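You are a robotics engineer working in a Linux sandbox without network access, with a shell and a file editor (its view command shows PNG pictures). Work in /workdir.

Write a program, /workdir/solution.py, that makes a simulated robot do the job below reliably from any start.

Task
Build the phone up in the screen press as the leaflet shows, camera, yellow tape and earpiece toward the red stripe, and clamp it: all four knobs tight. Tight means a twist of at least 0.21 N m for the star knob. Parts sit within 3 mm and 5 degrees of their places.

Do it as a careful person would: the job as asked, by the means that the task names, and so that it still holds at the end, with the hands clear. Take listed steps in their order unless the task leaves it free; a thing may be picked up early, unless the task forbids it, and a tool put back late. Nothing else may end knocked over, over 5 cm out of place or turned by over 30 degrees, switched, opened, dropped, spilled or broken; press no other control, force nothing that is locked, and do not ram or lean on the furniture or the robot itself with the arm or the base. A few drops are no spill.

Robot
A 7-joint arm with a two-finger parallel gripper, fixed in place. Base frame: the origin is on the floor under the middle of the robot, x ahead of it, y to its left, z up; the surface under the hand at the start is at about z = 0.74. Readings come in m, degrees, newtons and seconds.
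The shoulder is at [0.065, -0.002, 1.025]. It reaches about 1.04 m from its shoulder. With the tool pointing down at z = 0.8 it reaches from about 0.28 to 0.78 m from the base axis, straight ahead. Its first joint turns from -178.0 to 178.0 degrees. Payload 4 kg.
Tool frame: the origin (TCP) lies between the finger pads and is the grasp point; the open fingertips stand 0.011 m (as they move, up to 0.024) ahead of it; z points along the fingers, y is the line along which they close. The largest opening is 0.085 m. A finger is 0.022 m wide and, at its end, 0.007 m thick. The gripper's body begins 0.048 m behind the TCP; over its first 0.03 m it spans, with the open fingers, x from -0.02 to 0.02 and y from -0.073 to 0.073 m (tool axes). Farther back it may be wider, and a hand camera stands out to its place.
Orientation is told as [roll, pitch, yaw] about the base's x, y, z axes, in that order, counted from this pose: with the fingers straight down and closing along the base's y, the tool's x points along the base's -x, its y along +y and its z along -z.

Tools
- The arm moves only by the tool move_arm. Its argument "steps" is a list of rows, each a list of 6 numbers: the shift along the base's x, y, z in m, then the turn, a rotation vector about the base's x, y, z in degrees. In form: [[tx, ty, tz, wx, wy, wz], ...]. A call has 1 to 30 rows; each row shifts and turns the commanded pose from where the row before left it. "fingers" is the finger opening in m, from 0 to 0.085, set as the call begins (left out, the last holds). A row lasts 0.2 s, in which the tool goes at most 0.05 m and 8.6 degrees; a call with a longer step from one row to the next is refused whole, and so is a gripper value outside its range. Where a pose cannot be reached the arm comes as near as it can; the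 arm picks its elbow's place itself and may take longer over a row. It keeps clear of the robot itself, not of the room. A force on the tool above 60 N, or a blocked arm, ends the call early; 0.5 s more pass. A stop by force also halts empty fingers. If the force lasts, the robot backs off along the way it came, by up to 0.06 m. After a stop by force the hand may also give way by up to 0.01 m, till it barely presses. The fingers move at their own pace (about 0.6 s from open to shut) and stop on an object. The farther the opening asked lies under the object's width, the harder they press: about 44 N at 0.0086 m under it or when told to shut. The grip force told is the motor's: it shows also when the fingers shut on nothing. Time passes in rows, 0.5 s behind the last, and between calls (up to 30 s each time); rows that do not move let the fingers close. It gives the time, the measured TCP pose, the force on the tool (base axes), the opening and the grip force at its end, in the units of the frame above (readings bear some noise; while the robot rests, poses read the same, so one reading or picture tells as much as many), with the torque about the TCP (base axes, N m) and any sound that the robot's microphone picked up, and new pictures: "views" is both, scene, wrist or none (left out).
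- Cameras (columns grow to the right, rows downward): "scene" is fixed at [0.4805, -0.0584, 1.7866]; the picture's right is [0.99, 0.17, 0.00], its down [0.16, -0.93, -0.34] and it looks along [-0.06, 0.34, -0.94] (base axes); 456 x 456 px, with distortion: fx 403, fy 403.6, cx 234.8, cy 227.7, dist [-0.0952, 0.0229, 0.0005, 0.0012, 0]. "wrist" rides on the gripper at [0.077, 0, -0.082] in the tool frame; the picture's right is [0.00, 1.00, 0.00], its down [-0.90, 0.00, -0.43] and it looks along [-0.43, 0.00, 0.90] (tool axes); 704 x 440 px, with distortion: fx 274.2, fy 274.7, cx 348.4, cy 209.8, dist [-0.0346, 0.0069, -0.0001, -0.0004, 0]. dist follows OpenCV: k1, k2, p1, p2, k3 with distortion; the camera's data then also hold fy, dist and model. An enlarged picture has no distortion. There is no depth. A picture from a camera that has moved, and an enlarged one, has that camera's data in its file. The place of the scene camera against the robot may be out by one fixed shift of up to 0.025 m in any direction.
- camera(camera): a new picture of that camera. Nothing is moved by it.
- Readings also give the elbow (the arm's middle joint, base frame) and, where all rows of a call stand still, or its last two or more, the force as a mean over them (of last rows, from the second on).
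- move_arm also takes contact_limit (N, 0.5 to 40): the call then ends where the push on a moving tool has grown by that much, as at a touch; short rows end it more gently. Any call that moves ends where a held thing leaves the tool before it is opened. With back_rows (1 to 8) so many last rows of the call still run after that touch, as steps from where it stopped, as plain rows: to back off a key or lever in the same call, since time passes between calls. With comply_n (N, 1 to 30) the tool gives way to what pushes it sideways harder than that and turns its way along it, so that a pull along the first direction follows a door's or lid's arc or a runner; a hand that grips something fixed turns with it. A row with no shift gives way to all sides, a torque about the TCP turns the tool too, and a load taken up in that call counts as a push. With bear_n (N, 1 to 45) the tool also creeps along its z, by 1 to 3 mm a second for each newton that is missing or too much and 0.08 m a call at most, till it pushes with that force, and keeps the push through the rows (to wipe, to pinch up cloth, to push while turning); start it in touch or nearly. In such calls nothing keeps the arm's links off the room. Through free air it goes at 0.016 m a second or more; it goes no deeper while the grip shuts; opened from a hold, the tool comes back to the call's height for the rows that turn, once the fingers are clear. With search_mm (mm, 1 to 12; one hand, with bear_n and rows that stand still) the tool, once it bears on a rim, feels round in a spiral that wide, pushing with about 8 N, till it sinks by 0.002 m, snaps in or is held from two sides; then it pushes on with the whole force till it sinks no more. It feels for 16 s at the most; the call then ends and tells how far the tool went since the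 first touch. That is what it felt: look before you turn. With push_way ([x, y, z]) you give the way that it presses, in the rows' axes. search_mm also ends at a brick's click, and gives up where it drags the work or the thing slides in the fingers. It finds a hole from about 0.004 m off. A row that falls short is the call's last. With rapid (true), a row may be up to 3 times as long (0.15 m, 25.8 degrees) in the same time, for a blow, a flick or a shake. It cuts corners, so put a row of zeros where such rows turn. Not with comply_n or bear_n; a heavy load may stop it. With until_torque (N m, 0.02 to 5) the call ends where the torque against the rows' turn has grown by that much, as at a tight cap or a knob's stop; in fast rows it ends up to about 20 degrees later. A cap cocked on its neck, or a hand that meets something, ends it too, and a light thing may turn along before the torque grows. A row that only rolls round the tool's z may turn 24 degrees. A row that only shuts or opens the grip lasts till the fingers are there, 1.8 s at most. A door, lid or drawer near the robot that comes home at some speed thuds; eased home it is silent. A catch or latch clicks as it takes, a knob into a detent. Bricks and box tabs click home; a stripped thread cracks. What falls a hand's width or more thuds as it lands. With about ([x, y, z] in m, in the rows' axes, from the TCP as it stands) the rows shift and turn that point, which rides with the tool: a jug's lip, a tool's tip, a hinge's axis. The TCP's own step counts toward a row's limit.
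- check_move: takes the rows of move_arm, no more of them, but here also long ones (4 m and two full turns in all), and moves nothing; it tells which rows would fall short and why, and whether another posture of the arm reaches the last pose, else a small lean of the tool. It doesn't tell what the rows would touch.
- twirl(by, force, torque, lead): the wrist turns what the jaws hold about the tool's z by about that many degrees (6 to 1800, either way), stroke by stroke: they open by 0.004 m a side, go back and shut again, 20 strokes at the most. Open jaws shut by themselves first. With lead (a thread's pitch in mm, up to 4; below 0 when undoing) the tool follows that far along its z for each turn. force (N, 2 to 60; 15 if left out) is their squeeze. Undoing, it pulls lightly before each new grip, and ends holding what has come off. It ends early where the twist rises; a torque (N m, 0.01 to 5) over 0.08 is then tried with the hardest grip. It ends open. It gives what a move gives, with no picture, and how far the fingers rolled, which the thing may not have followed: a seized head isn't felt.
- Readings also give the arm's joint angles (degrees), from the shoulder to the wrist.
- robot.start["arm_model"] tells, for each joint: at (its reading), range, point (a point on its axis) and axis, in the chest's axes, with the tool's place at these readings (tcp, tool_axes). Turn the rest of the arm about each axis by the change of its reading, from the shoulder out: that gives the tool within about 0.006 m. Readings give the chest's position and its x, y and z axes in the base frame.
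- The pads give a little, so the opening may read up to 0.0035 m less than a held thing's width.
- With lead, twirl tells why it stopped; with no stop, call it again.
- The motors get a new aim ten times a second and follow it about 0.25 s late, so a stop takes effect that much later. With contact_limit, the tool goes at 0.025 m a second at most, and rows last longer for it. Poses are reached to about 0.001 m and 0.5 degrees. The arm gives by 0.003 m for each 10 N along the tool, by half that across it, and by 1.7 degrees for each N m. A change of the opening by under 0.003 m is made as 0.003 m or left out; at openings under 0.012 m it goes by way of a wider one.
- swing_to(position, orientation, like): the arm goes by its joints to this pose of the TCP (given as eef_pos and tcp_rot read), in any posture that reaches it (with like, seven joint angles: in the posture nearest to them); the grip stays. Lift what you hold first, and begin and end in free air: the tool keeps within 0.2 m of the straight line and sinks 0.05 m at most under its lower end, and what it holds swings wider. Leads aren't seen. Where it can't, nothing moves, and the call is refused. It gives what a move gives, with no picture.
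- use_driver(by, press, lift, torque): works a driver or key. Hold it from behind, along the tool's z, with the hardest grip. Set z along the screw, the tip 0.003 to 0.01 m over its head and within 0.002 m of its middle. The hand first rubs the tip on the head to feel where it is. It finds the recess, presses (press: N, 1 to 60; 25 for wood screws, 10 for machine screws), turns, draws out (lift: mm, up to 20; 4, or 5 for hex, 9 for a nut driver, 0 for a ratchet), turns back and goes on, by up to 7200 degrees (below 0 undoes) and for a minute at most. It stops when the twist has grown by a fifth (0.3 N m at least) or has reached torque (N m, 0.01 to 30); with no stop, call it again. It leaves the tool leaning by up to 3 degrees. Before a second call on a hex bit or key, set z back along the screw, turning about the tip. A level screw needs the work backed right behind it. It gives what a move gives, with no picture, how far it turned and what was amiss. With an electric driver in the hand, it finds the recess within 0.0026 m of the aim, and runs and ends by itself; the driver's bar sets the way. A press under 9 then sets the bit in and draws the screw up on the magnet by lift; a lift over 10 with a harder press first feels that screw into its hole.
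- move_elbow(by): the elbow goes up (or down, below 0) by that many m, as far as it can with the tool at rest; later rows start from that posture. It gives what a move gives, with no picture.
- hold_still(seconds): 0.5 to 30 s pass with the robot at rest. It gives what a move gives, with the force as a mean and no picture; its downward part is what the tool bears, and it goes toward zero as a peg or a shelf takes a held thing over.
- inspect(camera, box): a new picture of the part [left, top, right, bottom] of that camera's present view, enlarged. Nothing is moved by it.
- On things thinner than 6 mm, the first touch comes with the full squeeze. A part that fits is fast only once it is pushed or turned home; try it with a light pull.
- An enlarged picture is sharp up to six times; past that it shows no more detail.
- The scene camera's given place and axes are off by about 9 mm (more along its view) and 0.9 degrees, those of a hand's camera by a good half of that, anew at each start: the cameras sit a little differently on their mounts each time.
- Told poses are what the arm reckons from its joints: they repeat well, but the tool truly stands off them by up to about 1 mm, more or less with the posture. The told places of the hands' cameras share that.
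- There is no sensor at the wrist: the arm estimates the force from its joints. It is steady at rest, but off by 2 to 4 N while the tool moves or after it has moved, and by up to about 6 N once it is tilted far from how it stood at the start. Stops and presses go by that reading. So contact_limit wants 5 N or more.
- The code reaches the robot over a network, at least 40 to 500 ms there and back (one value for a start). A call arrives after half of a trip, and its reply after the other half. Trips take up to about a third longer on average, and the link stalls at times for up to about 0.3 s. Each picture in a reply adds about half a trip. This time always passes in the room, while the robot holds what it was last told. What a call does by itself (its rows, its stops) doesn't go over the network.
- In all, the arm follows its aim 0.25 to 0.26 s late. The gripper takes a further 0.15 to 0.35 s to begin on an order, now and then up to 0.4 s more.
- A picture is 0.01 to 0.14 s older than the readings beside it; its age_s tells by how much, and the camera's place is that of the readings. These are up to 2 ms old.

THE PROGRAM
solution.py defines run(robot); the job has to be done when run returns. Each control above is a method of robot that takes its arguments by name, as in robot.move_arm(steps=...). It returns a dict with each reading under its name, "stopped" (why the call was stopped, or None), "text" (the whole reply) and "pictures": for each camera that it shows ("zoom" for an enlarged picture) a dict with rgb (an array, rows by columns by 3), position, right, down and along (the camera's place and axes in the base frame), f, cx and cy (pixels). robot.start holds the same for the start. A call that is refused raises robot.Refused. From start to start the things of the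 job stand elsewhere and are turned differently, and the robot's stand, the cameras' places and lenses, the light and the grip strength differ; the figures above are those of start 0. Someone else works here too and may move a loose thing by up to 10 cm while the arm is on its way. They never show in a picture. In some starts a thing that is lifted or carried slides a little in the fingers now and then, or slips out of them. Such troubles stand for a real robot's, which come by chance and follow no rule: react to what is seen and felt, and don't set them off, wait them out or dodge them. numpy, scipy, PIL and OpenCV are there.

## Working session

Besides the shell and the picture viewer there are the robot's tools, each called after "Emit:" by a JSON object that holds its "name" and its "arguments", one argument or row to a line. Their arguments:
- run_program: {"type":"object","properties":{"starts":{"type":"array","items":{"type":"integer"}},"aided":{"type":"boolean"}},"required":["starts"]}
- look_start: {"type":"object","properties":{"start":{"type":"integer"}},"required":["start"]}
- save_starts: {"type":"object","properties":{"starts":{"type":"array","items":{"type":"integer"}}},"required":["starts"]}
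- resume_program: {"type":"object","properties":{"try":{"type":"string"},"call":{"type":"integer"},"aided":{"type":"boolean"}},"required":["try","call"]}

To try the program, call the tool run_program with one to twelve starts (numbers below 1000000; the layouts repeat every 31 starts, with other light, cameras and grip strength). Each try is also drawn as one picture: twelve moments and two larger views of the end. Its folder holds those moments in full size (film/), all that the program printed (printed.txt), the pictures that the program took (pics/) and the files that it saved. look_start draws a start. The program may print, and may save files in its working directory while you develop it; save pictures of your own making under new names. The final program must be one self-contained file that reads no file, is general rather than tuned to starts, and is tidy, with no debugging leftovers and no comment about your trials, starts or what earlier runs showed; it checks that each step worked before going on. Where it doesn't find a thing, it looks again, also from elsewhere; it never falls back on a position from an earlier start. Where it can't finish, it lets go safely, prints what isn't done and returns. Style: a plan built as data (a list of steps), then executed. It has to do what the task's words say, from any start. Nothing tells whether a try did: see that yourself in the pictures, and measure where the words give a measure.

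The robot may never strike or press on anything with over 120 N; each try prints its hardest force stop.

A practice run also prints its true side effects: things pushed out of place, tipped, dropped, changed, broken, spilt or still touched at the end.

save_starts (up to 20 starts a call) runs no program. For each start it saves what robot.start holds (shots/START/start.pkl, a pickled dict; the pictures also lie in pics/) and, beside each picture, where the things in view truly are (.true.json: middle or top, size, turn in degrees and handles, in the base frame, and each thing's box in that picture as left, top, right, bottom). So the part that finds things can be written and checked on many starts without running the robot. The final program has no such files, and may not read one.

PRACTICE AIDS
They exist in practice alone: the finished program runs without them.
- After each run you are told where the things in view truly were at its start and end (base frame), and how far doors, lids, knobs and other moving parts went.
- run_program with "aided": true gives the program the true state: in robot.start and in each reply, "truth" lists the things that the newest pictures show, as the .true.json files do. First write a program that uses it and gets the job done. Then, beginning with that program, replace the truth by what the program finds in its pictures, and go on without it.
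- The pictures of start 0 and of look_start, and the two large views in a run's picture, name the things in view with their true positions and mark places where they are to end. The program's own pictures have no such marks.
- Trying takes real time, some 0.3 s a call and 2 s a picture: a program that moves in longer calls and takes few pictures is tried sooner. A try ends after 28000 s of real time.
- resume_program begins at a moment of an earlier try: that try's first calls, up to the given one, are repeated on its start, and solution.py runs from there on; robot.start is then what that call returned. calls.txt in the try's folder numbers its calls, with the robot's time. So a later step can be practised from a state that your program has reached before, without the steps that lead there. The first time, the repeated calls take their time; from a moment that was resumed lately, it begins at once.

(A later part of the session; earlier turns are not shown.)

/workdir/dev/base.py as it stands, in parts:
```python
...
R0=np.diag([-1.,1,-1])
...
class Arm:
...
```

View /workdir/dev/leaf1.png

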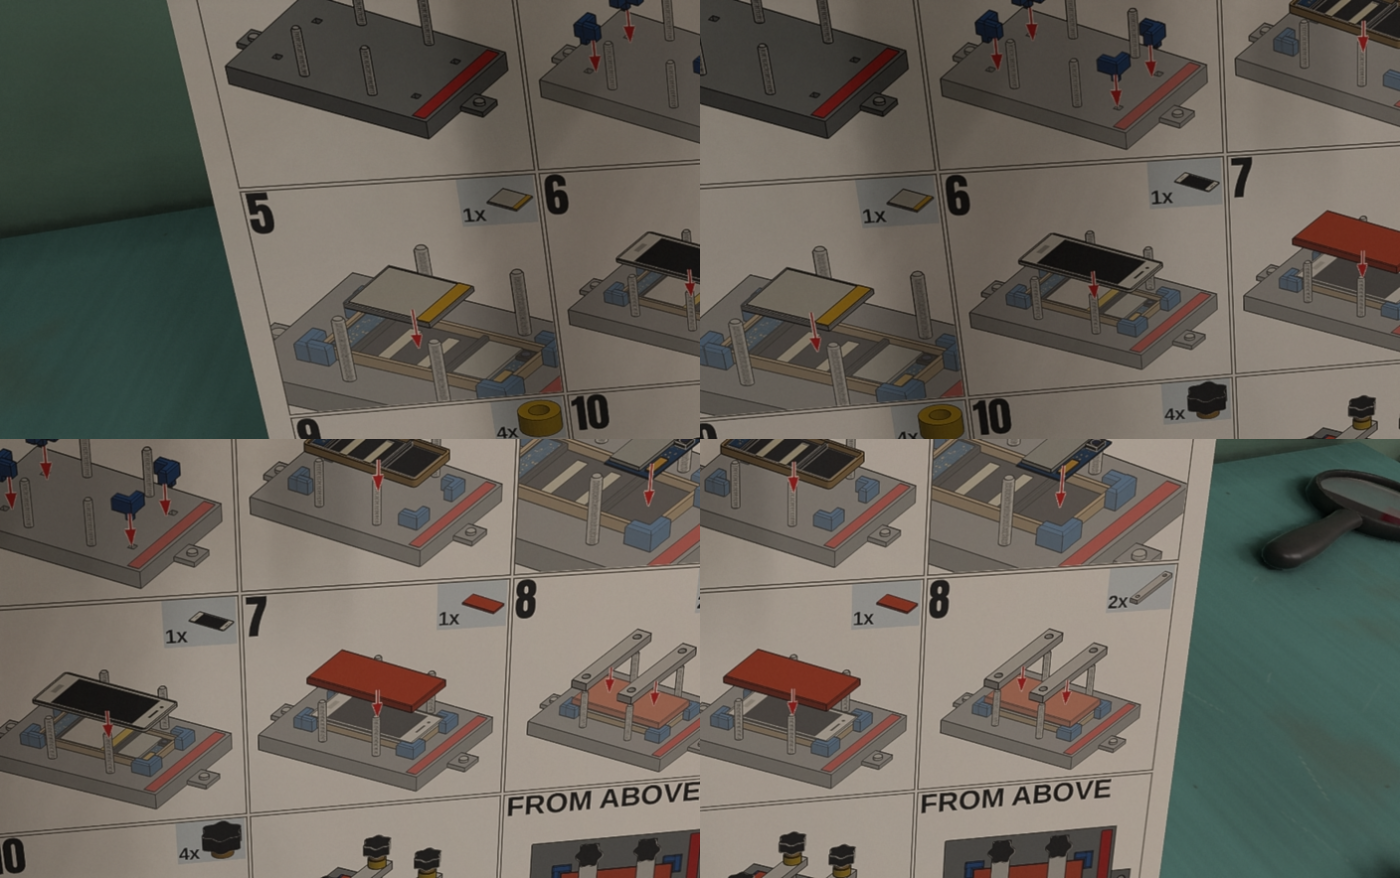

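View /workdir/dev/leaf2.png

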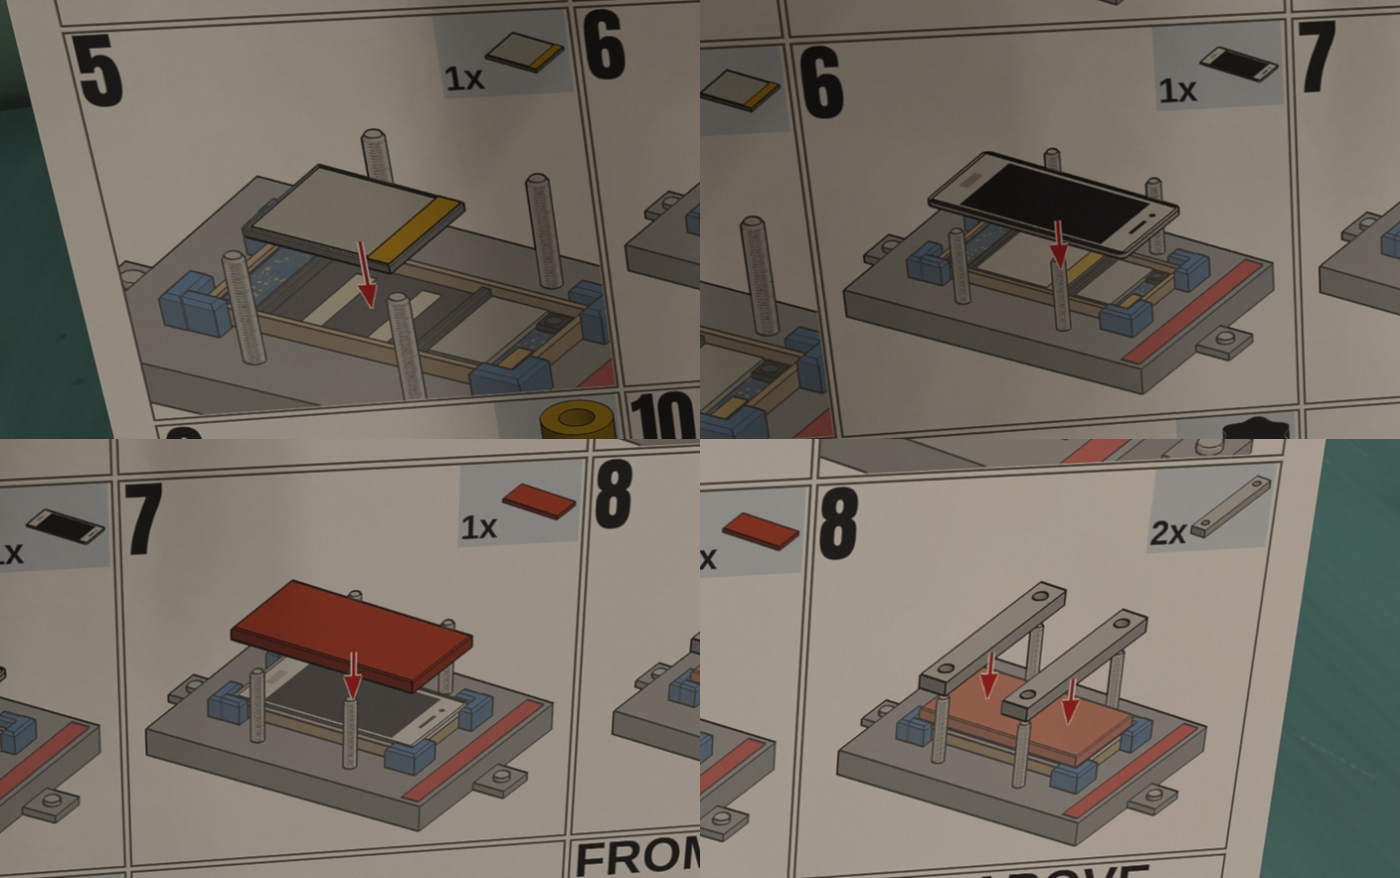

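View /workdir/dev/leaf3.png

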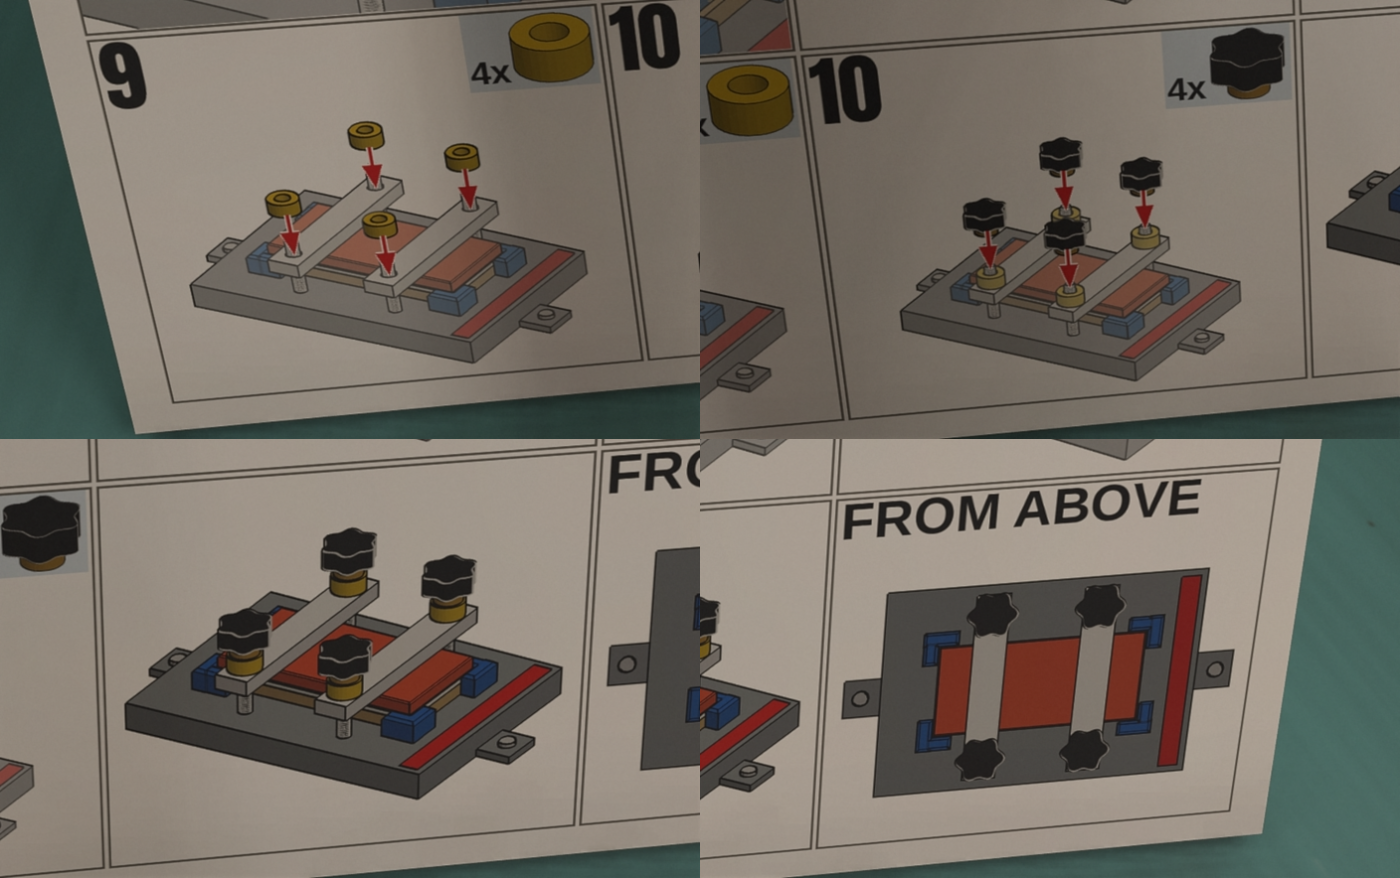

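```bash
cd /workdir; python3 - <<'EOF'
import json,numpy as np
for i in range(20):
    T={}
    for c in ('scene','wrist'):
        for t in json.load(open(f'shots/{i}/pics/000_{c}.true.json'))['things']:
            T[(t['name'],tuple(t['centre']))]=t
    print('--',i, [ (t['name'].split()[-1],t['centre'][:2],t['yaw']) for k,t in sorted(T.items()) if t['name'].split()[-1] in('housing','bar')], 'yaws',[t['yaw'] for k,t in sorted(T.items()) if t['name'].split()[-1] in('board','battery','screen','pad')])
    for n in ('stop','spacer','knob'):
        print('   ',n,' '.join(f"({t['centre'][0]:.2f},{t['centre'][1]:.2f},{t['centre'][2]:.3f} r{np.hypot(*t['centre'][:2]):.2f} t{t['tilt']})" for k,t in sorted(T.items()) if t['name'].endswith(n)))
    o=set(t['name'] for t in T.values())-{'gold phone housing','blue logic board','flat phone battery','new phone screen','orange pressure pad','blue corner stop','clamp bar','yellow spacer','star knob'}
    if o: print(o)
EOF
```

```text
-- 0 [('bar', [0.624, 0.26], -45.0), ('bar', [0.663, 0.22], -45.0), ('housing', [0.224, 0.453], -53.0)] yaws [-53.0, -53.0, -53.0, -53.0]
    stop (0.44,0.23,0.746 r0.50 t43) (0.69,0.34,0.751 r0.77 t0) (0.72,-0.01,0.751 r0.73 t0) (0.73,0.16,0.759 r0.75 t0)
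    spacer (0.47,0.11,0.745 r0.49 t0) (0.54,0.49,0.745 r0.73 t0) (0.54,0.05,0.745 r0.54 t0) (0.61,0.45,0.745 r0.76 t0)
    knob (0.89,0.10,0.750 r0.90 t0)
-- 1 [('bar', [0.518, 0.295], -45.0), ('bar', [0.557, 0.256], -45.0), ('housing', [0.144, 0.496], -41.0)] yaws [-41.0, -41.0, -41.0, -41.0]
    stop (0.38,0.14,0.746 r0.40 t43) (0.43,0.45,0.751 r0.62 t0) (0.47,0.03,0.751 r0.48 t0) (0.63,-0.03,0.748 r0.63 t35)
    spacer (0.53,0.16,0.753 r0.55 t0) (0.61,0.17,0.753 r0.63 t0) (0.66,0.09,0.753 r0.67 t0) (0.67,0.22,0.753 r0.70 t0)
    knob (0.34,0.26,0.750 r0.43 t0)
-- 2 [('bar', [0.482, 0.331], -45.0), ('bar', [0.522, 0.291], -45.0), ('housing', [0.126, 0.516], -41.0)] yaws [-41.0, -41.0, -41.0, -41.0]
    stop (0.50,0.02,0.751 r0.50 t0) (0.51,0.18,0.759 r0.54 t0) (0.55,0.27,0.759 r0.62 t0) (0.61,0.01,0.751 r0.61 t0)
    spacer (0.33,0.28,0.745 r0.44 t0) (0.60,0.21,0.753 r0.64 t0) (0.71,0.29,0.745 r0.77 t0) (0.73,0.10,0.745 r0.74 t0)
    knob (0.19,0.36,0.750 r0.41 t0)
-- 3 [('bar', [0.624, 0.189], -45.0), ('bar', [0.663, 0.15], -45.0), ('housing', [0.21, 0.379], -46.0)] yaws [-46.0, -46.0, -46.0, -46.0]
    stop (0.43,0.15,0.751 r0.46 t0) (0.51,-0.01,0.746 r0.51 t43) (0.59,-0.05,0.759 r0.60 t0) (0.71,0.24,0.751 r0.75 t0)
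    spacer (0.48,0.14,0.745 r0.50 t0) (0.75,-0.12,0.745 r0.76 t0) (0.75,-0.05,0.750 r0.76 t40) (0.87,-0.05,0.745 r0.87 t0)
    knob (0.35,0.20,0.750 r0.40 t0)
-- 4 [('bar', [0.601, 0.234], -47.0), ('bar', [0.639, 0.193], -47.0), ('housing', [0.196, 0.417], -54.0)] yaws [-54.0, -54.0, -54.0, -54.0]
    stop (0.35,0.27,0.750 r0.44 t90) (0.39,0.10,0.746 r0.41 t43) (0.59,0.33,0.751 r0.67 t0) (0.76,-0.04,0.746 r0.76 t43)
    spacer (0.50,0.01,0.745 r0.50 t0) (0.70,0.27,0.749 r0.76 t90) (0.72,-0.13,0.745 r0.73 t0) (0.85,0.21,0.745 r0.87 t0)
    knob (0.35,0.22,0.750 r0.42 t0)
-- 5 [('bar', [0.553, 0.26], -45.0), ('bar', [0.593, 0.221], -45.0), ('housing', [0.19, 0.412], -40.0)] yaws [-40.0, -40.0, -40.0, -40.0]
    stop (0.30,0.27,0.751 r0.40 t179) (0.43,0.10,0.751 r0.44 t0) (0.54,0.34,0.746 r0.63 t43) (0.65,0.00,0.759 r0.65 t0)
    spacer (0.65,0.14,0.753 r0.67 t0) (0.72,0.02,0.745 r0.72 t0) (0.74,0.32,0.745 r0.81 t0) (0.77,0.16,0.753 r0.79 t0)
    knob (0.68,0.30,0.754 r0.74 t90)
-- 6 [('bar', [0.553, 0.26], -45.0), ('bar', [0.593, 0.22], -45.0), ('housing', [0.179, 0.429], -45.0)] yaws [-45.0, -45.0, -45.0, -45.0]
    stop (0.61,0.14,0.759 r0.63 t0) (0.63,-0.10,0.751 r0.64 t0) (0.71,0.01,0.751 r0.71 t0) (0.76,0.18,0.759 r0.78 t0)
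    spacer (0.29,0.33,0.745 r0.44 t0) (0.44,0.48,0.745 r0.65 t0) (0.49,0.41,0.745 r0.64 t0) (0.66,0.16,0.753 r0.67 t0)
    knob (0.54,0.37,0.750 r0.65 t0)
-- 7 [('bar', [0.624, 0.189], -45.0), ('bar', [0.663, 0.15], -45.0), ('housing', [0.254, 0.357], -46.0)] yaws [-46.0, -46.0, -46.0, -46.0]
    stop (0.41,0.18,0.751 r0.44 t0) (0.49,0.16,0.746 r0.52 t43) (0.52,-0.01,0.751 r0.52 t0) (0.84,0.05,0.759 r0.84 t0)
    spacer (0.47,0.07,0.750 r0.47 t38) (0.75,-0.16,0.745 r0.77 t0) (0.76,0.10,0.753 r0.76 t0) (0.77,-0.04,0.749 r0.77 t90)
    knob (0.80,-0.11,0.750 r0.80 t0)
-- 8 [('bar', [0.553, 0.26], -45.0), ('bar', [0.593, 0.22], -45.0), ('housing', [0.196, 0.454], -39.0)] yaws [-39.0, -39.0, -39.0, -39.0]
    stop (0.58,-0.05,0.751 r0.58 t0) (0.63,-0.03,0.751 r0.63 t4) (0.67,0.18,0.759 r0.69 t0) (0.77,0.09,0.751 r0.78 t0)
    spacer (0.36,0.22,0.745 r0.42 t0) (0.42,0.13,0.753 r0.44 t0) (0.44,0.54,0.745 r0.69 t0) (0.58,0.38,0.745 r0.70 t0)
    knob (0.46,0.46,0.750 r0.65 t0)
-- 9 [('bar', [0.624, 0.331], -45.0), ('bar', [0.663, 0.291], -45.0), ('housing', [0.241, 0.506], -48.0)] yaws [-48.0, -48.0, -48.0, -48.0]
    stop (0.59,0.35,0.751 r0.69 t0) (0.66,0.15,0.759 r0.67 t0) (0.66,0.42,0.751 r0.78 t0) (0.87,0.19,0.746 r0.89 t43)
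    spacer (0.36,0.36,0.745 r0.51 t0) (0.56,0.51,0.745 r0.75 t0) (0.73,0.20,0.753 r0.76 t0) (0.78,0.08,0.745 r0.78 t0)
    knob (0.56,0.26,0.758 r0.61 t0)
-- 10 [('bar', [0.553, 0.26], -45.0), ('bar', [0.593, 0.221], -45.0), ('housing', [0.156, 0.477], -35.0)] yaws [-35.0, -35.0, -35.0, -35.0]
    stop (0.30,0.23,0.751 r0.38 t0) (0.36,0.16,0.751 r0.39 t0) (0.44,0.08,0.746 r0.45 t43) (0.46,0.19,0.758 r0.50 t90)
    spacer (0.38,0.21,0.745 r0.44 t0) (0.41,0.14,0.753 r0.43 t0) (0.55,-0.00,0.753 r0.55 t0) (0.68,0.06,0.753 r0.68 t0)
    knob (0.69,-0.07,0.750 r0.70 t0)
-- 11 [('bar', [0.659, 0.225], -45.0), ('bar', [0.699, 0.185], -45.0), ('housing', [0.245, 0.451], -48.0)] yaws [-48.0, -48.0, -48.0, -48.0]
    stop (0.46,0.24,0.751 r0.52 t0) (0.59,0.14,0.754 r0.60 t90) (0.71,-0.09,0.749 r0.71 t34) (0.89,0.04,0.751 r0.89 t0)
    spacer (0.60,0.24,0.747 r0.65 t16) (0.62,0.38,0.745 r0.73 t0) (0.75,0.16,0.753 r0.76 t0) (0.83,0.13,0.753 r0.84 t0)
    knob (0.66,0.09,0.758 r0.66 t0)
-- 12 [('bar', [0.482, 0.26], -45.0), ('bar', [0.522, 0.221], -45.0), ('housing', [0.125, 0.431], -42.0)] yaws [-42.0, -42.0, -42.0, -42.0]
    stop (0.26,0.23,0.751 r0.35 t0) (0.33,0.11,0.748 r0.35 t35) (0.48,0.13,0.759 r0.50 t179) (0.66,0.01,0.751 r0.66 t0)
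    spacer (0.52,0.12,0.753 r0.53 t0) (0.60,0.33,0.745 r0.68 t0) (0.64,0.08,0.753 r0.65 t0) (0.70,0.07,0.745 r0.71 t0)
    knob (0.60,0.04,0.758 r0.60 t0)
-- 13 [('bar', [0.624, 0.119], -45.0), ('bar', [0.663, 0.079], -45.0), ('housing', [0.253, 0.294], -44.0)] yaws [-44.0, -44.0, -44.0, -44.0]
    stop (0.32,0.11,0.751 r0.34 t0) (0.48,0.04,0.751 r0.48 t0) (0.59,-0.13,0.746 r0.60 t43) (0.81,0.03,0.759 r0.81 t0)
    spacer (0.45,0.07,0.745 r0.46 t0) (0.47,-0.01,0.749 r0.47 t36) (0.61,-0.05,0.753 r0.62 t0) (0.68,-0.01,0.753 r0.68 t0)
    knob (0.53,0.33,0.750 r0.62 t0)
-- 14 [('bar', [0.583, 0.34], -47.0), ('bar', [0.621, 0.299], -47.0), ('housing', [0.152, 0.502], -43.0)] yaws [-43.0, -43.0, -43.0, -43.0]
    stop (0.33,0.26,0.751 r0.42 t0) (0.51,0.35,0.746 r0.62 t43) (0.70,0.38,0.748 r0.79 t35) (0.77,0.15,0.751 r0.78 t0)
    spacer (0.30,0.31,0.745 r0.43 t0) (0.32,0.38,0.745 r0.49 t0) (0.52,0.47,0.745 r0.70 t0) (0.61,-0.01,0.745 r0.61 t0)
    knob (0.44,0.51,0.750 r0.68 t0)
-- 15 [('bar', [0.624, 0.26], -45.0), ('bar', [0.663, 0.22], -45.0), ('housing', [0.273, 0.439], -41.0)] yaws [-41.0, -41.0, -41.0, -41.0]
    stop (0.29,0.29,0.751 r0.41 t0) (0.46,0.21,0.754 r0.51 t135) (0.48,0.19,0.746 r0.51 t43) (0.70,-0.03,0.751 r0.70 t4)
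    spacer (0.38,0.30,0.745 r0.49 t0) (0.51,0.20,0.749 r0.55 t90) (0.62,0.35,0.745 r0.71 t0) (0.72,-0.07,0.745 r0.72 t0)
    knob (0.84,0.23,0.750 r0.87 t180)
-- 16 [('bar', [0.588, 0.225], -45.0), ('bar', [0.628, 0.185], -45.0), ('housing', [0.221, 0.391], -39.0)] yaws [-39.0, -39.0, -39.0, -39.0]
    stop (0.50,0.19,0.748 r0.53 t35) (0.62,0.33,0.751 r0.70 t0) (0.70,0.28,0.746 r0.75 t43) (0.71,-0.05,0.751 r0.72 t0)
    spacer (0.45,0.20,0.745 r0.49 t0) (0.63,0.04,0.753 r0.63 t0) (0.77,0.26,0.745 r0.82 t0) (0.78,0.10,0.753 r0.79 t0)
    knob (0.32,0.24,0.750 r0.40 t0)
-- 17 [('bar', [0.482, 0.26], -45.0), ('bar', [0.522, 0.221], -45.0), ('housing', [0.104, 0.428], -44.0)] yaws [-44.0, -44.0, -44.0, -44.0]
    stop (0.24,0.28,0.751 r0.37 t0) (0.34,0.48,0.751 r0.59 t0) (0.48,0.09,0.754 r0.49 t43) (0.61,-0.03,0.746 r0.61 t43)
    spacer (0.21,0.35,0.745 r0.41 t0) (0.48,0.33,0.745 r0.59 t0) (0.65,0.28,0.745 r0.70 t0) (0.66,-0.01,0.745 r0.66 t0)
    knob (0.45,0.45,0.750 r0.64 t0)
-- 18 [('bar', [0.624, 0.189], -45.0), ('bar', [0.663, 0.15], -45.0), ('housing', [0.27, 0.382], -42.0)] yaws [-42.0, -42.0, -42.0, -42.0]
    stop (0.44,0.12,0.746 r0.46 t43) (0.58,0.30,0.750 r0.65 t90) (0.67,0.02,0.759 r0.67 t179) (0.67,-0.14,0.751 r0.69 t0)
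    spacer (0.50,0.43,0.745 r0.66 t0) (0.57,0.10,0.753 r0.58 t0) (0.85,-0.10,0.745 r0.85 t0) (0.88,0.12,0.745 r0.89 t0)
    knob (0.60,0.33,0.750 r0.69 t0)
-- 19 [('bar', [0.553, 0.331], -45.0), ('bar', [0.593, 0.291], -45.0), ('housing', [0.146, 0.558], -51.0)] yaws [-51.0, -51.0, -51.0, -51.0]
    stop (0.52,0.07,0.746 r0.53 t90) (0.63,0.15,0.759 r0.65 t0) (0.64,0.03,0.751 r0.64 t0) (0.71,0.19,0.759 r0.73 t0)
    spacer (0.61,0.21,0.753 r0.64 t0) (0.65,0.22,0.753 r0.69 t0) (0.72,0.25,0.753 r0.76 t0) (0.73,0.41,0.745 r0.84 t0)
    knob (0.41,0.28,0.750 r0.50 t0)
```

```bash
cd /workdir; cat >> dev/base.py <<'EOF'
def Rz(a): return Rot.from_euler('z',a,degrees=True).as_matrix()
def proj(p,X):
    d=np.array(X)-p['position']; x,y,z=d@p['right'],d@p['down'],d@p['along']
    x/=z;y/=z;r2=x*x+y*y;k=1+p['dist'][0]*r2+p['dist'][1]*r2*r2 if 'dist' in p else 1
    return p['cx']+p['f']*x*k,p['cy']+p.get('fy',p['f'])*y*k
def yawto(a,yaw):
    pass
class Cap(Arm):
    def __init__(s,robot):
        Arm.__init__(s,robot); s.yaw=robot.start['tcp_rot'][2]; s.pitch=0; s.log=[]; s.w=robot.start['pictures']['wrist']
        s.cp=s.R.T@(s.w['position']-s.p); s.cR=s.R.T@np.stack([s.w['right'],s.w['down'],s.w['along']],1)
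    def goy(s,p,yaw,pitch=0,**kw):
        p=np.array(p,float); n=int(max(1,np.ceil(np.linalg.norm(p-s.p)/0.045),np.ceil((abs(yaw-s.yaw)+abs(pitch-s.pitch))/8.3)))
        rows=[];p0,y0,t0=s.p,s.yaw,s.pitch
        for i in range(1,n+1):
            q=p0+(p-p0)*i/n; R=Rz(y0+(yaw-y0)*i/n)@Rot.from_euler('y',t0+(pitch-t0)*i/n,degrees=True).as_matrix()@R0
            rows.append(list(q-s.p)+list(Rot.from_matrix(R@s.R.T).as_rotvec(degrees=True))); s.p=q; s.R=R
        s.yaw=yaw;s.pitch=pitch
        rows+=[[0]*6]*2
        while rows:
            s.last=s.r.move_arm(steps=rows[:30],**kw); rows=rows[30:]
        print('go',np.round(p,4),yaw,pitch,s.last['eef_pos'],s.last['tcp_rot'],s.last['joint angles'],s.last['stopped'])
    def aim(s,X,dist,yaw,pitch=0,off=0,**kw):
        R=Rz(yaw)@Rot.from_euler('y',pitch,degrees=True).as_matrix()@R0
        al=R@s.cR@np.array([0,np.sin(np.radians(off)),np.cos(np.radians(off))])
        s.goy(np.array(X)-al*dist-R@s.cp,yaw,pitch,**kw)
    def zoom(s,tag,X,size):
        A=s.R@s.cR; p=dict(s.w,position=s.p+s.R@s.cp,right=A[:,0],down=A[:,1],along=A[:,2])
        u,v=proj(p,X); d=(np.array(X)-p['position'])@p['along']; h=max(37,size/2*p['f']/d); w=h*1.6
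        r=s.r.inspect(camera='wrist',box=[int(max(0,u-w)),int(max(0,v-h)),int(min(704,u+w)),int(min(440,v+h))])
        s.log.append(dict(tag=tag,pic=r['pictures']['zoom'],p=s.last['eef_pos'],rot=s.last['tcp_rot'],q=s.last['joint angles'],truth=r.get('truth'),opening=s.last['opening']))
    def full(s,tag):
        r=s.r.camera(camera='wrist')
        s.log.append(dict(tag=tag,pic=r['pictures']['wrist'],p=s.last['eef_pos'],rot=s.last['tcp_rot'],q=s.last['joint angles'],truth=r.get('truth'),opening=s.last['opening']))
    def save(s): pickle.dump(s.log,open('log.pkl','wb'))
EOF
cat dev/base.py > solution.py; cat >> solution.py <<'EOF'
def run(robot):
    a=Cap(robot)
    P=[0.495,0.373,0.76]
    for yaw in (-5,-50,-95,-140,-185,-230,-275):
        a.aim(P,0.27,yaw,0,off=-8); a.zoom('press',P,0.2)
    a.aim(P,0.27,-275,15,off=-8); a.zoom('press',P,0.2)
    a.aim(P,0.27,-140,-20,off=-8); a.zoom('press',P,0.2)
    a.aim(P,0.27,-140,20,off=-8); a.zoom('press',P,0.2)
    a.aim(P,0.27,-50,-20,off=-8); a.zoom('press',P,0.2)
    for tag,X,sz in (('housing',[0.224,0.453,0.76],0.09),('board',[0.16,0.588,0.758],0.06),('battery',[0.248,0.654,0.758],0.07),('screen',[0.296,0.507,0.758],0.09),('pad',[0.368,0.561,0.76],0.09)):
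        for yaw,off,pitch in ((-143,-25,0),(-143,0,-25),(-53,0,-20)):
            if tag in('pad','screen','battery') and yaw==-53: continue
            a.aim(X,0.17 if pitch==0 else 0.2,yaw,pitch,off=off); a.zoom(tag,X,sz)
    a.goy(a.p+[0,0,0.1],-143,0)
    for tag,X in (('stop43',[0.44,0.233,0.746]),('stop0',[0.728,0.164,0.759]),('knob',[0.611,0.015,0.75]),('spacer',[0.54,0.049,0.745])):
        for yaw,off,pitch in ((-143,-25,0),(-53,10,-25),(-233,10,-25),(-143,10,-25)):
            if tag in('knob','spacer') and yaw!=-143: continue
            if tag=='stop0' and yaw==-233: yaw=-20
            a.goy(a.p*[1,1,0]+[0,0,0.87],a.yaw,a.pitch)
            a.aim(X,0.16 if pitch==0 else 0.2,yaw,pitch,off=off); a.zoom(tag,X,0.03)
    a.aim([0.643,0.24,0.761],0.2,-135,0,off=-20); a.zoom('bars',[0.643,0.24,0.761],0.14)
    a.aim([0.62,0.08,0.761],0.25,-135,0,off=-10); a.zoom('rail',[0.62,0.08,0.761],0.16)
    a.full('full')
    a.save()
EOF
```

```text
(no output)
```

Emit:
{"name": "run_program", "arguments": {
  "starts": [0],
  "aided": true
}}

```text
start 0: the program ran to its end; ended at 130 s after 88 calls; force stops 0; side effects: none; picture: runs/006_start0/film.png
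truly, at the start (base frame, m): gold phone housing middle [0.224, 0.453, 0.76], turned -53.0 degrees; blue logic board middle [0.16, 0.588, 0.758], turned -53.0 degrees; flat phone battery middle [0.248, 0.654, 0.758], turned -53.0 degrees; new phone screen middle [0.296, 0.507, 0.758], turned -53.0 degrees; orange pressure pad middle [0.368, 0.561, 0.76], turned -53.0 degrees; blue corner stop middle [0.686, 0.339, 0.751], turned 125.0 degrees; blue corner stop middle [0.725, -0.015, 0.751], turned -98.0 degrees; blue corner stop middle [0.44, 0.233, 0.746], turned -54.0 degrees; blue corner stop middle [0.728, 0.164, 0.759], turned -168.0 degrees; clamp bar middle [0.624, 0.26, 0.761], turned -45.0 degrees; clamp bar middle [0.663, 0.22, 0.761], turned -45.0 degrees; yellow spacer middle [0.537, 0.495, 0.745], turned -157.0 degrees; yellow spacer middle [0.615, 0.454, 0.745], turned -51.0 degrees; yellow spacer middle [0.54, 0.049, 0.745], turned 53.0 degrees; yellow spacer middle [0.472, 0.114, 0.745], turned 92.0 degrees; star knob middle [0.893, 0.102, 0.75], turned -105.0 degrees
truly, at the end (base frame, m): gold phone housing middle [0.224, 0.453, 0.76], turned -53.0 degrees; blue logic board middle [0.16, 0.588, 0.758], turned -53.0 degrees; flat phone battery middle [0.248, 0.654, 0.758], turned -53.0 degrees; new phone screen middle [0.296, 0.507, 0.758], turned -53.0 degrees; orange pressure pad middle [0.368, 0.561, 0.76], turned -53.0 degrees; blue corner stop middle [0.686, 0.339, 0.751], turned 125.0 degrees; blue corner stop middle [0.725, -0.015, 0.751], turned -98.0 degrees; blue corner stop middle [0.44, 0.233, 0.746], turned -54.0 degrees; blue corner stop middle [0.728, 0.164, 0.759], turned -168.0 degrees; clamp bar middle [0.624, 0.26, 0.761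], turned -45.0 degrees; clamp bar middle [0.663, 0.22, 0.761], turned -45.0 degrees; yellow spacer middle [0.537, 0.495, 0.745], turned -157.0 degrees; yellow spacer middle [0.615, 0.454, 0.745], turned -51.0 degrees; yellow spacer middle [0.54, 0.049, 0.745], turned 53.0 degrees; yellow spacer middle [0.472, 0.114, 0.745], turned 92.0 degrees; star knob middle [0.893, 0.102, 0.75], turned -105.0 degrees
9.7, 109.0, -23.7, 47.3, -65.9] None
go [0.4964 0.2747 0.8024] -143 -25 [0.4594, 0.2531, 0.8032] [-1.0, -12.8, -162.2] [25.3, 46.8, -7.8, 85.4, 2.0, 60.3, -14.8] None
go [0.4964 0.2747 0.87  ] -143 -25 [0.4595, 0.2527, 0.8711] [-1.0, -12.7, -162.2] [25.1, 41.2, -8.2, 82.1, 1.4, 69.2, -14.8] None
go [0.6684 0.1184 0.8369] -143 0 [0.6321, 0.0957, 0.8379] [-8.9, 10.7, -162.1] [-4.6, 44.0, -13.7, 84.9, -2.4, 43.5, 15.7] None
go [0.6684 0.1184 0.87  ] -143 0 [0.632, 0.0962, 0.8707] [-8.9, 10.8, -162.1] [-4.6, 41.3, -13.8, 83.1, -2.6, 47.9, 15.2] None
go [0.6863 0.2204 0.8154] -53 -25 [0.6501, 0.1989, 0.8159] [-0.9, -12.7, -72.1] [16.8, 58.1, -18.9, 59.5, 30.3, 70.0, 68.3] None
go [0.6863 0.2204 0.87  ] -53 -25 [0.6496, 0.1983, 0.8709] [-0.9, -12.7, -72.1] [16.7, 54.5, -19.6, 56.3, 29.0, 76.2, 70.6] None
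go [0.6623 0.1885 0.8154] -20 -25 [0.6263, 0.1666, 0.8167] [-1.0, -12.5, -39.1] [8.0, 50.8, -26.8, 79.2, 40.1, 55.6, 91.9] None
go [0.6623 0.1885 0.87  ] -20 -25 [0.6261, 0.1663, 0.8711] [-1.0, -12.5, -39.1] [7.1, 46.8, -28.8, 76.2, 37.4, 61.9, 95.3] None
go [0.7844 0.2057 0.8154] -143 -25 [0.708, 0.1772, 0.8335] [-0.9, -12.4, -123.7] [18.2, 80.5, -10.0, 2.4, 17.1, 107.5, 39.1] None
go [0.7844 0.2057 0.87  ] -143 -25 [0.7061, 0.1769, 0.861] [-0.6, -12.0, -123.8] [18.2, 78.6, -13.6, 1.7, 20.7, 109.5, 39.4] None
go [ 0.5514 -0.0306  0.8279] -143 0 [0.4732, -0.0589, 0.8177] [7.6, 11.4, -123.7] [-33.7, 32.0, -26.5, 121.3, 18.9, 18.9, 50.3] None
go [ 0.5514 -0.0306  0.87  ] -143 0 [0.4732, -0.0595, 0.8599] [7.6, 11.4, -123.8] [-38.4, 27.3, -32.3, 118.6, 15.4, 26.9, 53.0] None
go [0.6674 0.0567 0.8064] -143 -25 [0.5885, 0.0281, 0.7958] [-0.4, -12.1, -123.9] [-0.5, 51.9, -16.1, 77.1, 23.5, 63.3, 32.8] None
go [0.6674 0.0567 0.87  ] -143 -25 [0.5895, 0.0275, 0.86] [-0.4, -12.0, -124.0] [-1.0, 47.0, -17.1, 73.9, 21.7, 71.0, 35.1] None
go [0.4804 0.0034 0.8229] -143 0 [0.4022, -0.0256, 0.8129] [7.7, 11.4, -124.0] [-36.2, 28.4, -32.7, 135.1, 44.9, 11.5, 20.1] None
go [0.4804 0.0034 0.87  ] -143 0 [0.4027, -0.0255, 0.8606] [7.7, 11.4, -124.0] [-51.0, 24.5, -51.1, 131.5, 33.9, 23.4, 29.7] None
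go [0.5964 0.0907 0.8014] -143 -25 [0.5181, 0.0614, 0.7916] [-0.6, -12.2, -124.0] [-6.7, 49.9, -33.1, 91.5, 36.9, 60.7, 14.3] None
go [0.6029 0.1991 0.878 ] -135 0 [0.524, 0.1698, 0.8681] [7.7, 11.4, -115.9] [-10.3, 36.2, -42.8, 105.8, 38.3, 37.6, 10.6] None
go [0.6135 0.0728 0.9198] -135 0 [0.5354, 0.0433, 0.9102] [7.6, 11.4, -116.0] [-33.7, 33.5, -51.4, 104.4, 31.1, 43.6, 32.7] None
```

```bash
cd /workdir; ls runs/006_start0; cat > dev/mont.py <<'EOF'
import cv2,numpy as np,pickle,sys
def mont(ims,out,cols=2,scale=1.0):
    h=max(i.shape[0] for i in ims); w=max(i.shape[1] for i in ims)
    ims=[np.pad(i,((0,h-i.shape[0]),(0,w-i.shape[1]),(0,0))) for i in ims]
    while len(ims)%cols: ims.append(np.zeros_like(ims[0]))
    m=np.vstack([np.hstack(ims[i:i+cols]) for i in range(0,len(ims),cols)])
    if scale!=1: m=cv2.resize(m,None,fx=scale,fy=scale,interpolation=cv2.INTER_AREA)
    cv2.imwrite(out,m[:,:,::-1])
if __name__=='__main__':
    L=pickle.load(open(sys.argv[1],'rb')); idx=[int(a) for a in sys.argv[3].split(',')]
    mont([L[i]['pic']['rgb'] for i in idx],sys.argv[2],int(sys.argv[4]) if len(sys.argv)>4 else 2)
EOF
python3 -c "
import pickle
L=pickle.load(open('runs/006_start0/log.pkl','rb'))
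print([(i,l['tag']) for i,l in enumerate(L)])
print({k:v for k,v in L[0]['pic'].items() if k!='rgb'}); print(L[0]['truth'][:2])
"; python3 dev/mont.py runs/006_start0/log.pkl dev/m.png 1,3,8,9
```

```text
calls.txt
film
film.png
log.pkl
pics
printed.txt
solution.py
[(0, 'press'), (1, 'press'), (2, 'press'), (3, 'press'), (4, 'press'), (5, 'press'), (6, 'press'), (7, 'press'), (8, 'press'), (9, 'press'), (10, 'press'), (11, 'housing'), (12, 'housing'), (13, 'housing'), (14, 'board'), (15, 'board'), (16, 'board'), (17, 'battery'), (18, 'battery'), (19, 'screen'), (20, 'screen'), (21, 'pad'), (22, 'pad'), (23, 'stop43'), (24, 'stop43'), (25, 'stop43'), (26, 'stop43'), (27, 'stop0'), (28, 'stop0'), (29, 'stop0'), (30, 'stop0'), (31, 'knob'), (32, 'knob'), (33, 'spacer'), (34, 'spacer'), (35, 'bars'), (36, 'rail'), (37, 'full')]
{'position': array([0.4142, 0.3798, 1.0182]), 'right': array([8.660e-02, 9.963e-01, 2.000e-04]), 'down': array([ 0.8995, -0.0783,  0.43  ]), 'along': array([ 0.4284, -0.037 , -0.9028]), 'f': 577.1, 'cx': 352.4, 'cy': 305.3, 'age_s': 0.018}
[{'name': 'gold phone housing', 'centre': [0.224, 0.453, 0.76], 'size': [0.124, 0.058, 0.008], 'yaw': -53.0, 'tilt': 0, 'foot_top_z': [0.756, 0.764]}, {'name': 'blue logic board', 'centre': [0.16, 0.588, 0.758], 'size': [0.037, 0.05, 0.004], 'yaw': -53.0, 'tilt': 0, 'foot_top_z': [0.756, 0.76]}]
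```

View /workdir/dev/m.png

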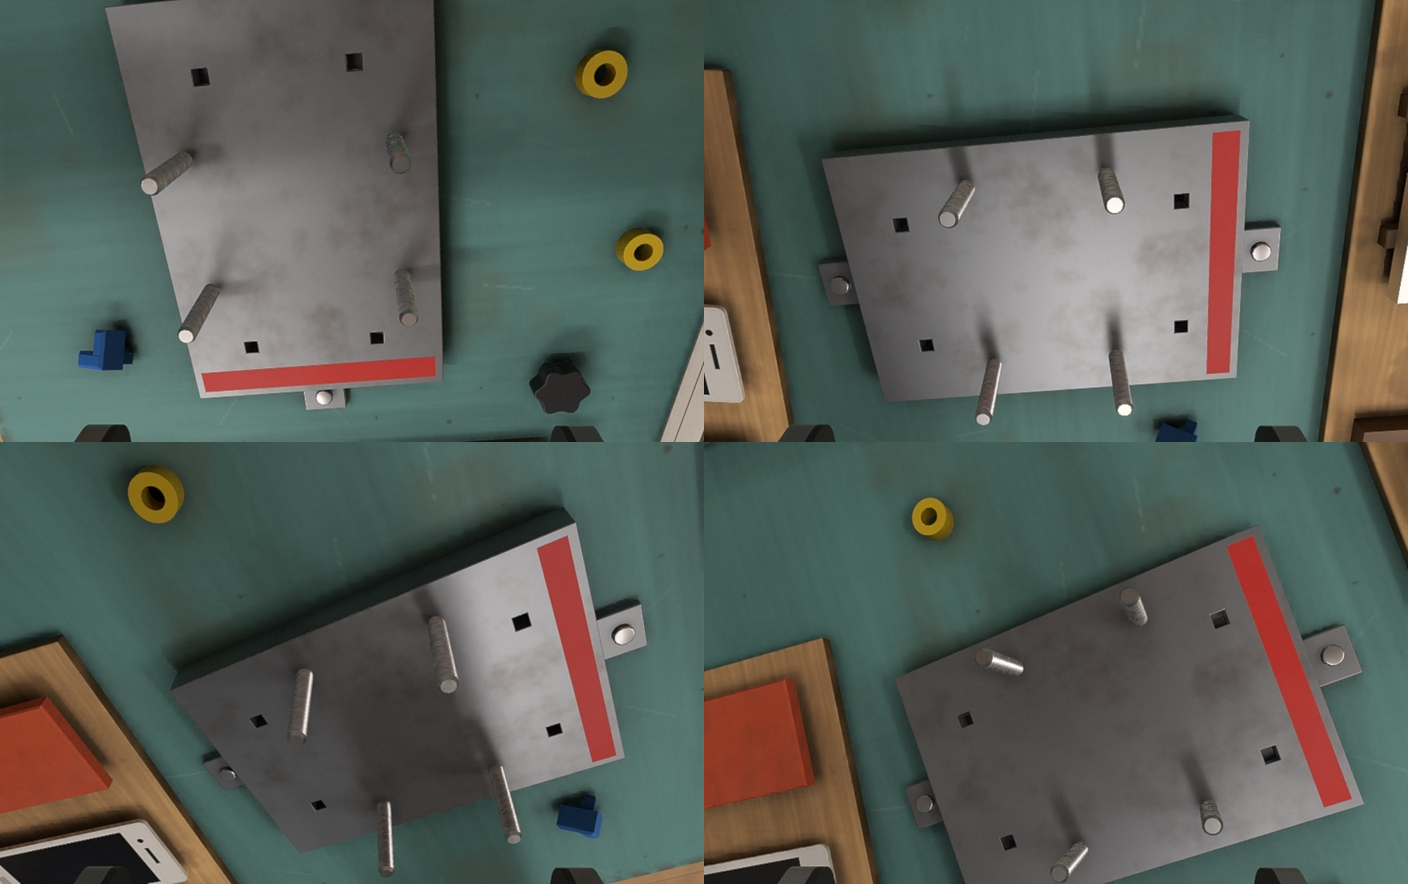

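```bash
cd /workdir; head -24 runs/006_start0/printed.txt; python3 dev/mont.py runs/006_start0/log.pkl dev/m.png 11,12,13,14,15,16
```

```text
go [0.4903 0.3739 0.9354] -5 0 [0.4905, 0.3738, 0.9358] [0.0, 0.1, -4.9] [42.6, 40.3, 3.5, 68.3, -2.5, 71.5, 135.9] None
go [0.4924 0.377  0.9354] -50 0 [0.4918, 0.3776, 0.9354] [-0.2, 0.1, -49.9] [48.2, 41.1, 14.3, 67.6, -9.8, 72.6, 95.8] None
go [0.4959 0.3777 0.9354] -95 0 [0.4953, 0.3777, 0.936] [-0.1, 0.1, -94.9] [53.2, 42.3, 25.2, 67.3, -17.5, 74.0, 56.1] None
go [0.499  0.3756 0.9354] -140 0 [0.4983, 0.3766, 0.9358] [-0.1, 0.0, -139.9] [57.9, 44.2, 36.1, 67.1, -25.1, 76.1, 16.2] None
go [0.4997 0.3721 0.9354] -185 0 [0.4989, 0.3722, 0.9359] [0.1, 0.1, 174.9] [62.2, 46.2, 46.4, 68.1, -32.1, 78.2, -24.0] None
go [0.4976 0.369  0.9354] -230 0 [0.4977, 0.3693, 0.935] [-0.1, 0.2, 130.1] [66.0, 48.8, 56.2, 69.2, -39.1, 80.8, -64.1] None
go [0.4941 0.3683 0.9354] -275 0 [0.4937, 0.3692, 0.9352] [0.1, 0.2, 85.2] [69.1, 52.0, 65.3, 69.7, -45.8, 84.7, -105.1] None
go [0.498  0.4137 0.9307] -275 15 [0.4979, 0.4143, 0.9306] [0.0, 15.0, 85.2] [64.3, 63.7, 64.2, 39.6, -41.4, 103.5, -121.8] None
go [0.5447 0.414  0.9232] -140 -20 [0.5371, 0.4139, 0.9234] [-0.2, -14.9, -159.3] [41.0, 70.8, 35.6, 8.7, -38.6, 116.4, -16.6] None
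go [0.4528 0.3369 0.9265] -140 20 [0.4452, 0.3367, 0.9273] [-13.4, 22.9, -160.4] [76.2, 26.9, 53.6, 113.9, -57.6, 36.5, 36.0] None
go [0.454  0.4227 0.9232] -50 -20 [0.4471, 0.4232, 0.9233] [-0.1, -14.8, -69.3] [70.9, 51.2, 40.5, 59.1, -16.8, 83.5, 72.3] None
go [0.1645 0.4075 0.8479] -143 0 [0.1573, 0.4076, 0.8481] [-6.8, 3.9, -161.6] [95.9, 27.3, 26.8, 117.0, -24.1, 32.7, -34.1] None
go [0.2646 0.4829 0.8451] -143 -25 [0.2573, 0.4831, 0.8454] [1.5, -19.6, -162.6] [64.6, 50.6, 8.3, 69.2, -18.4, 77.5, -34.1] None
go [0.1987 0.4875 0.8492] -53 -20 [0.1913, 0.4881, 0.8489] [0.1, -14.7, -72.4] [75.4, 46.9, -7.0, 75.1, 12.4, 71.8, 21.6] None
go [0.1005 0.5425 0.8459] -143 0 [0.093, 0.5428, 0.8462] [-6.7, 4.1, -161.6] [96.0, 38.7, 14.2, 91.9, -11.3, 43.0, -59.0] None
go [0.2006 0.6179 0.8431] -143 -25 [0.193, 0.6179, 0.8424] [1.7, -19.5, -162.6] [71.7, 66.7, 3.9, 33.6, -17.8, 93.2, -51.0] None
go [0.1347 0.6225 0.8472] -53 -20 [0.1268, 0.6226, 0.8463] [0.0, -14.8, -72.3] [86.8, 67.1, 2.1, 30.6, 3.5, 96.1, 21.9] None
go [0.1885 0.6085 0.8459] -143 0 [0.1802, 0.6083, 0.8457] [-6.5, 4.0, -161.6] [88.0, 47.6, 17.6, 73.8, -16.3, 53.3, -49.1] None
go [0.2886 0.6839 0.8431] -143 -25 [0.2527, 0.6619, 0.8434] [-0.9, -12.5, -162.3] [69.5, 79.3, 19.0, 2.2, -29.4, 105.5, -53.3] None
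go [0.2365 0.4615 0.8459] -143 0 [0.1995, 0.4386, 0.8463] [-9.0, 10.9, -161.9] [97.9, 30.2, 31.8, 115.6, -27.8, 26.6, -28.9] None
go [0.3366 0.5369 0.8431] -143 -25 [0.2997, 0.514, 0.8433] [-0.8, -12.7, -162.3] [64.5, 51.9, 9.8, 64.8, -17.2, 74.0, -33.8] None
go [0.3085 0.5155 0.8479] -143 0 [0.2714, 0.4927, 0.8483] [-9.1, 10.7, -162.2] [77.8, 35.0, 14.7, 100.7, -12.3, 31.8, -38.3] None
go [0.4086 0.5909 0.8451] -143 -25 [0.3712, 0.5678, 0.8452] [-0.8, -12.6, -162.2] [57.1, 66.1, 0.2, 32.7, -8.8, 90.5, -38.7] None
go [0.4086 0.5909 0.9451] -143 0 [0.3713, 0.568, 0.9456] [-9.2, 11.1, -162.1] [63.6, 40.4, 3.9, 68.1, -2.1, 57.3, -41.2] None
```

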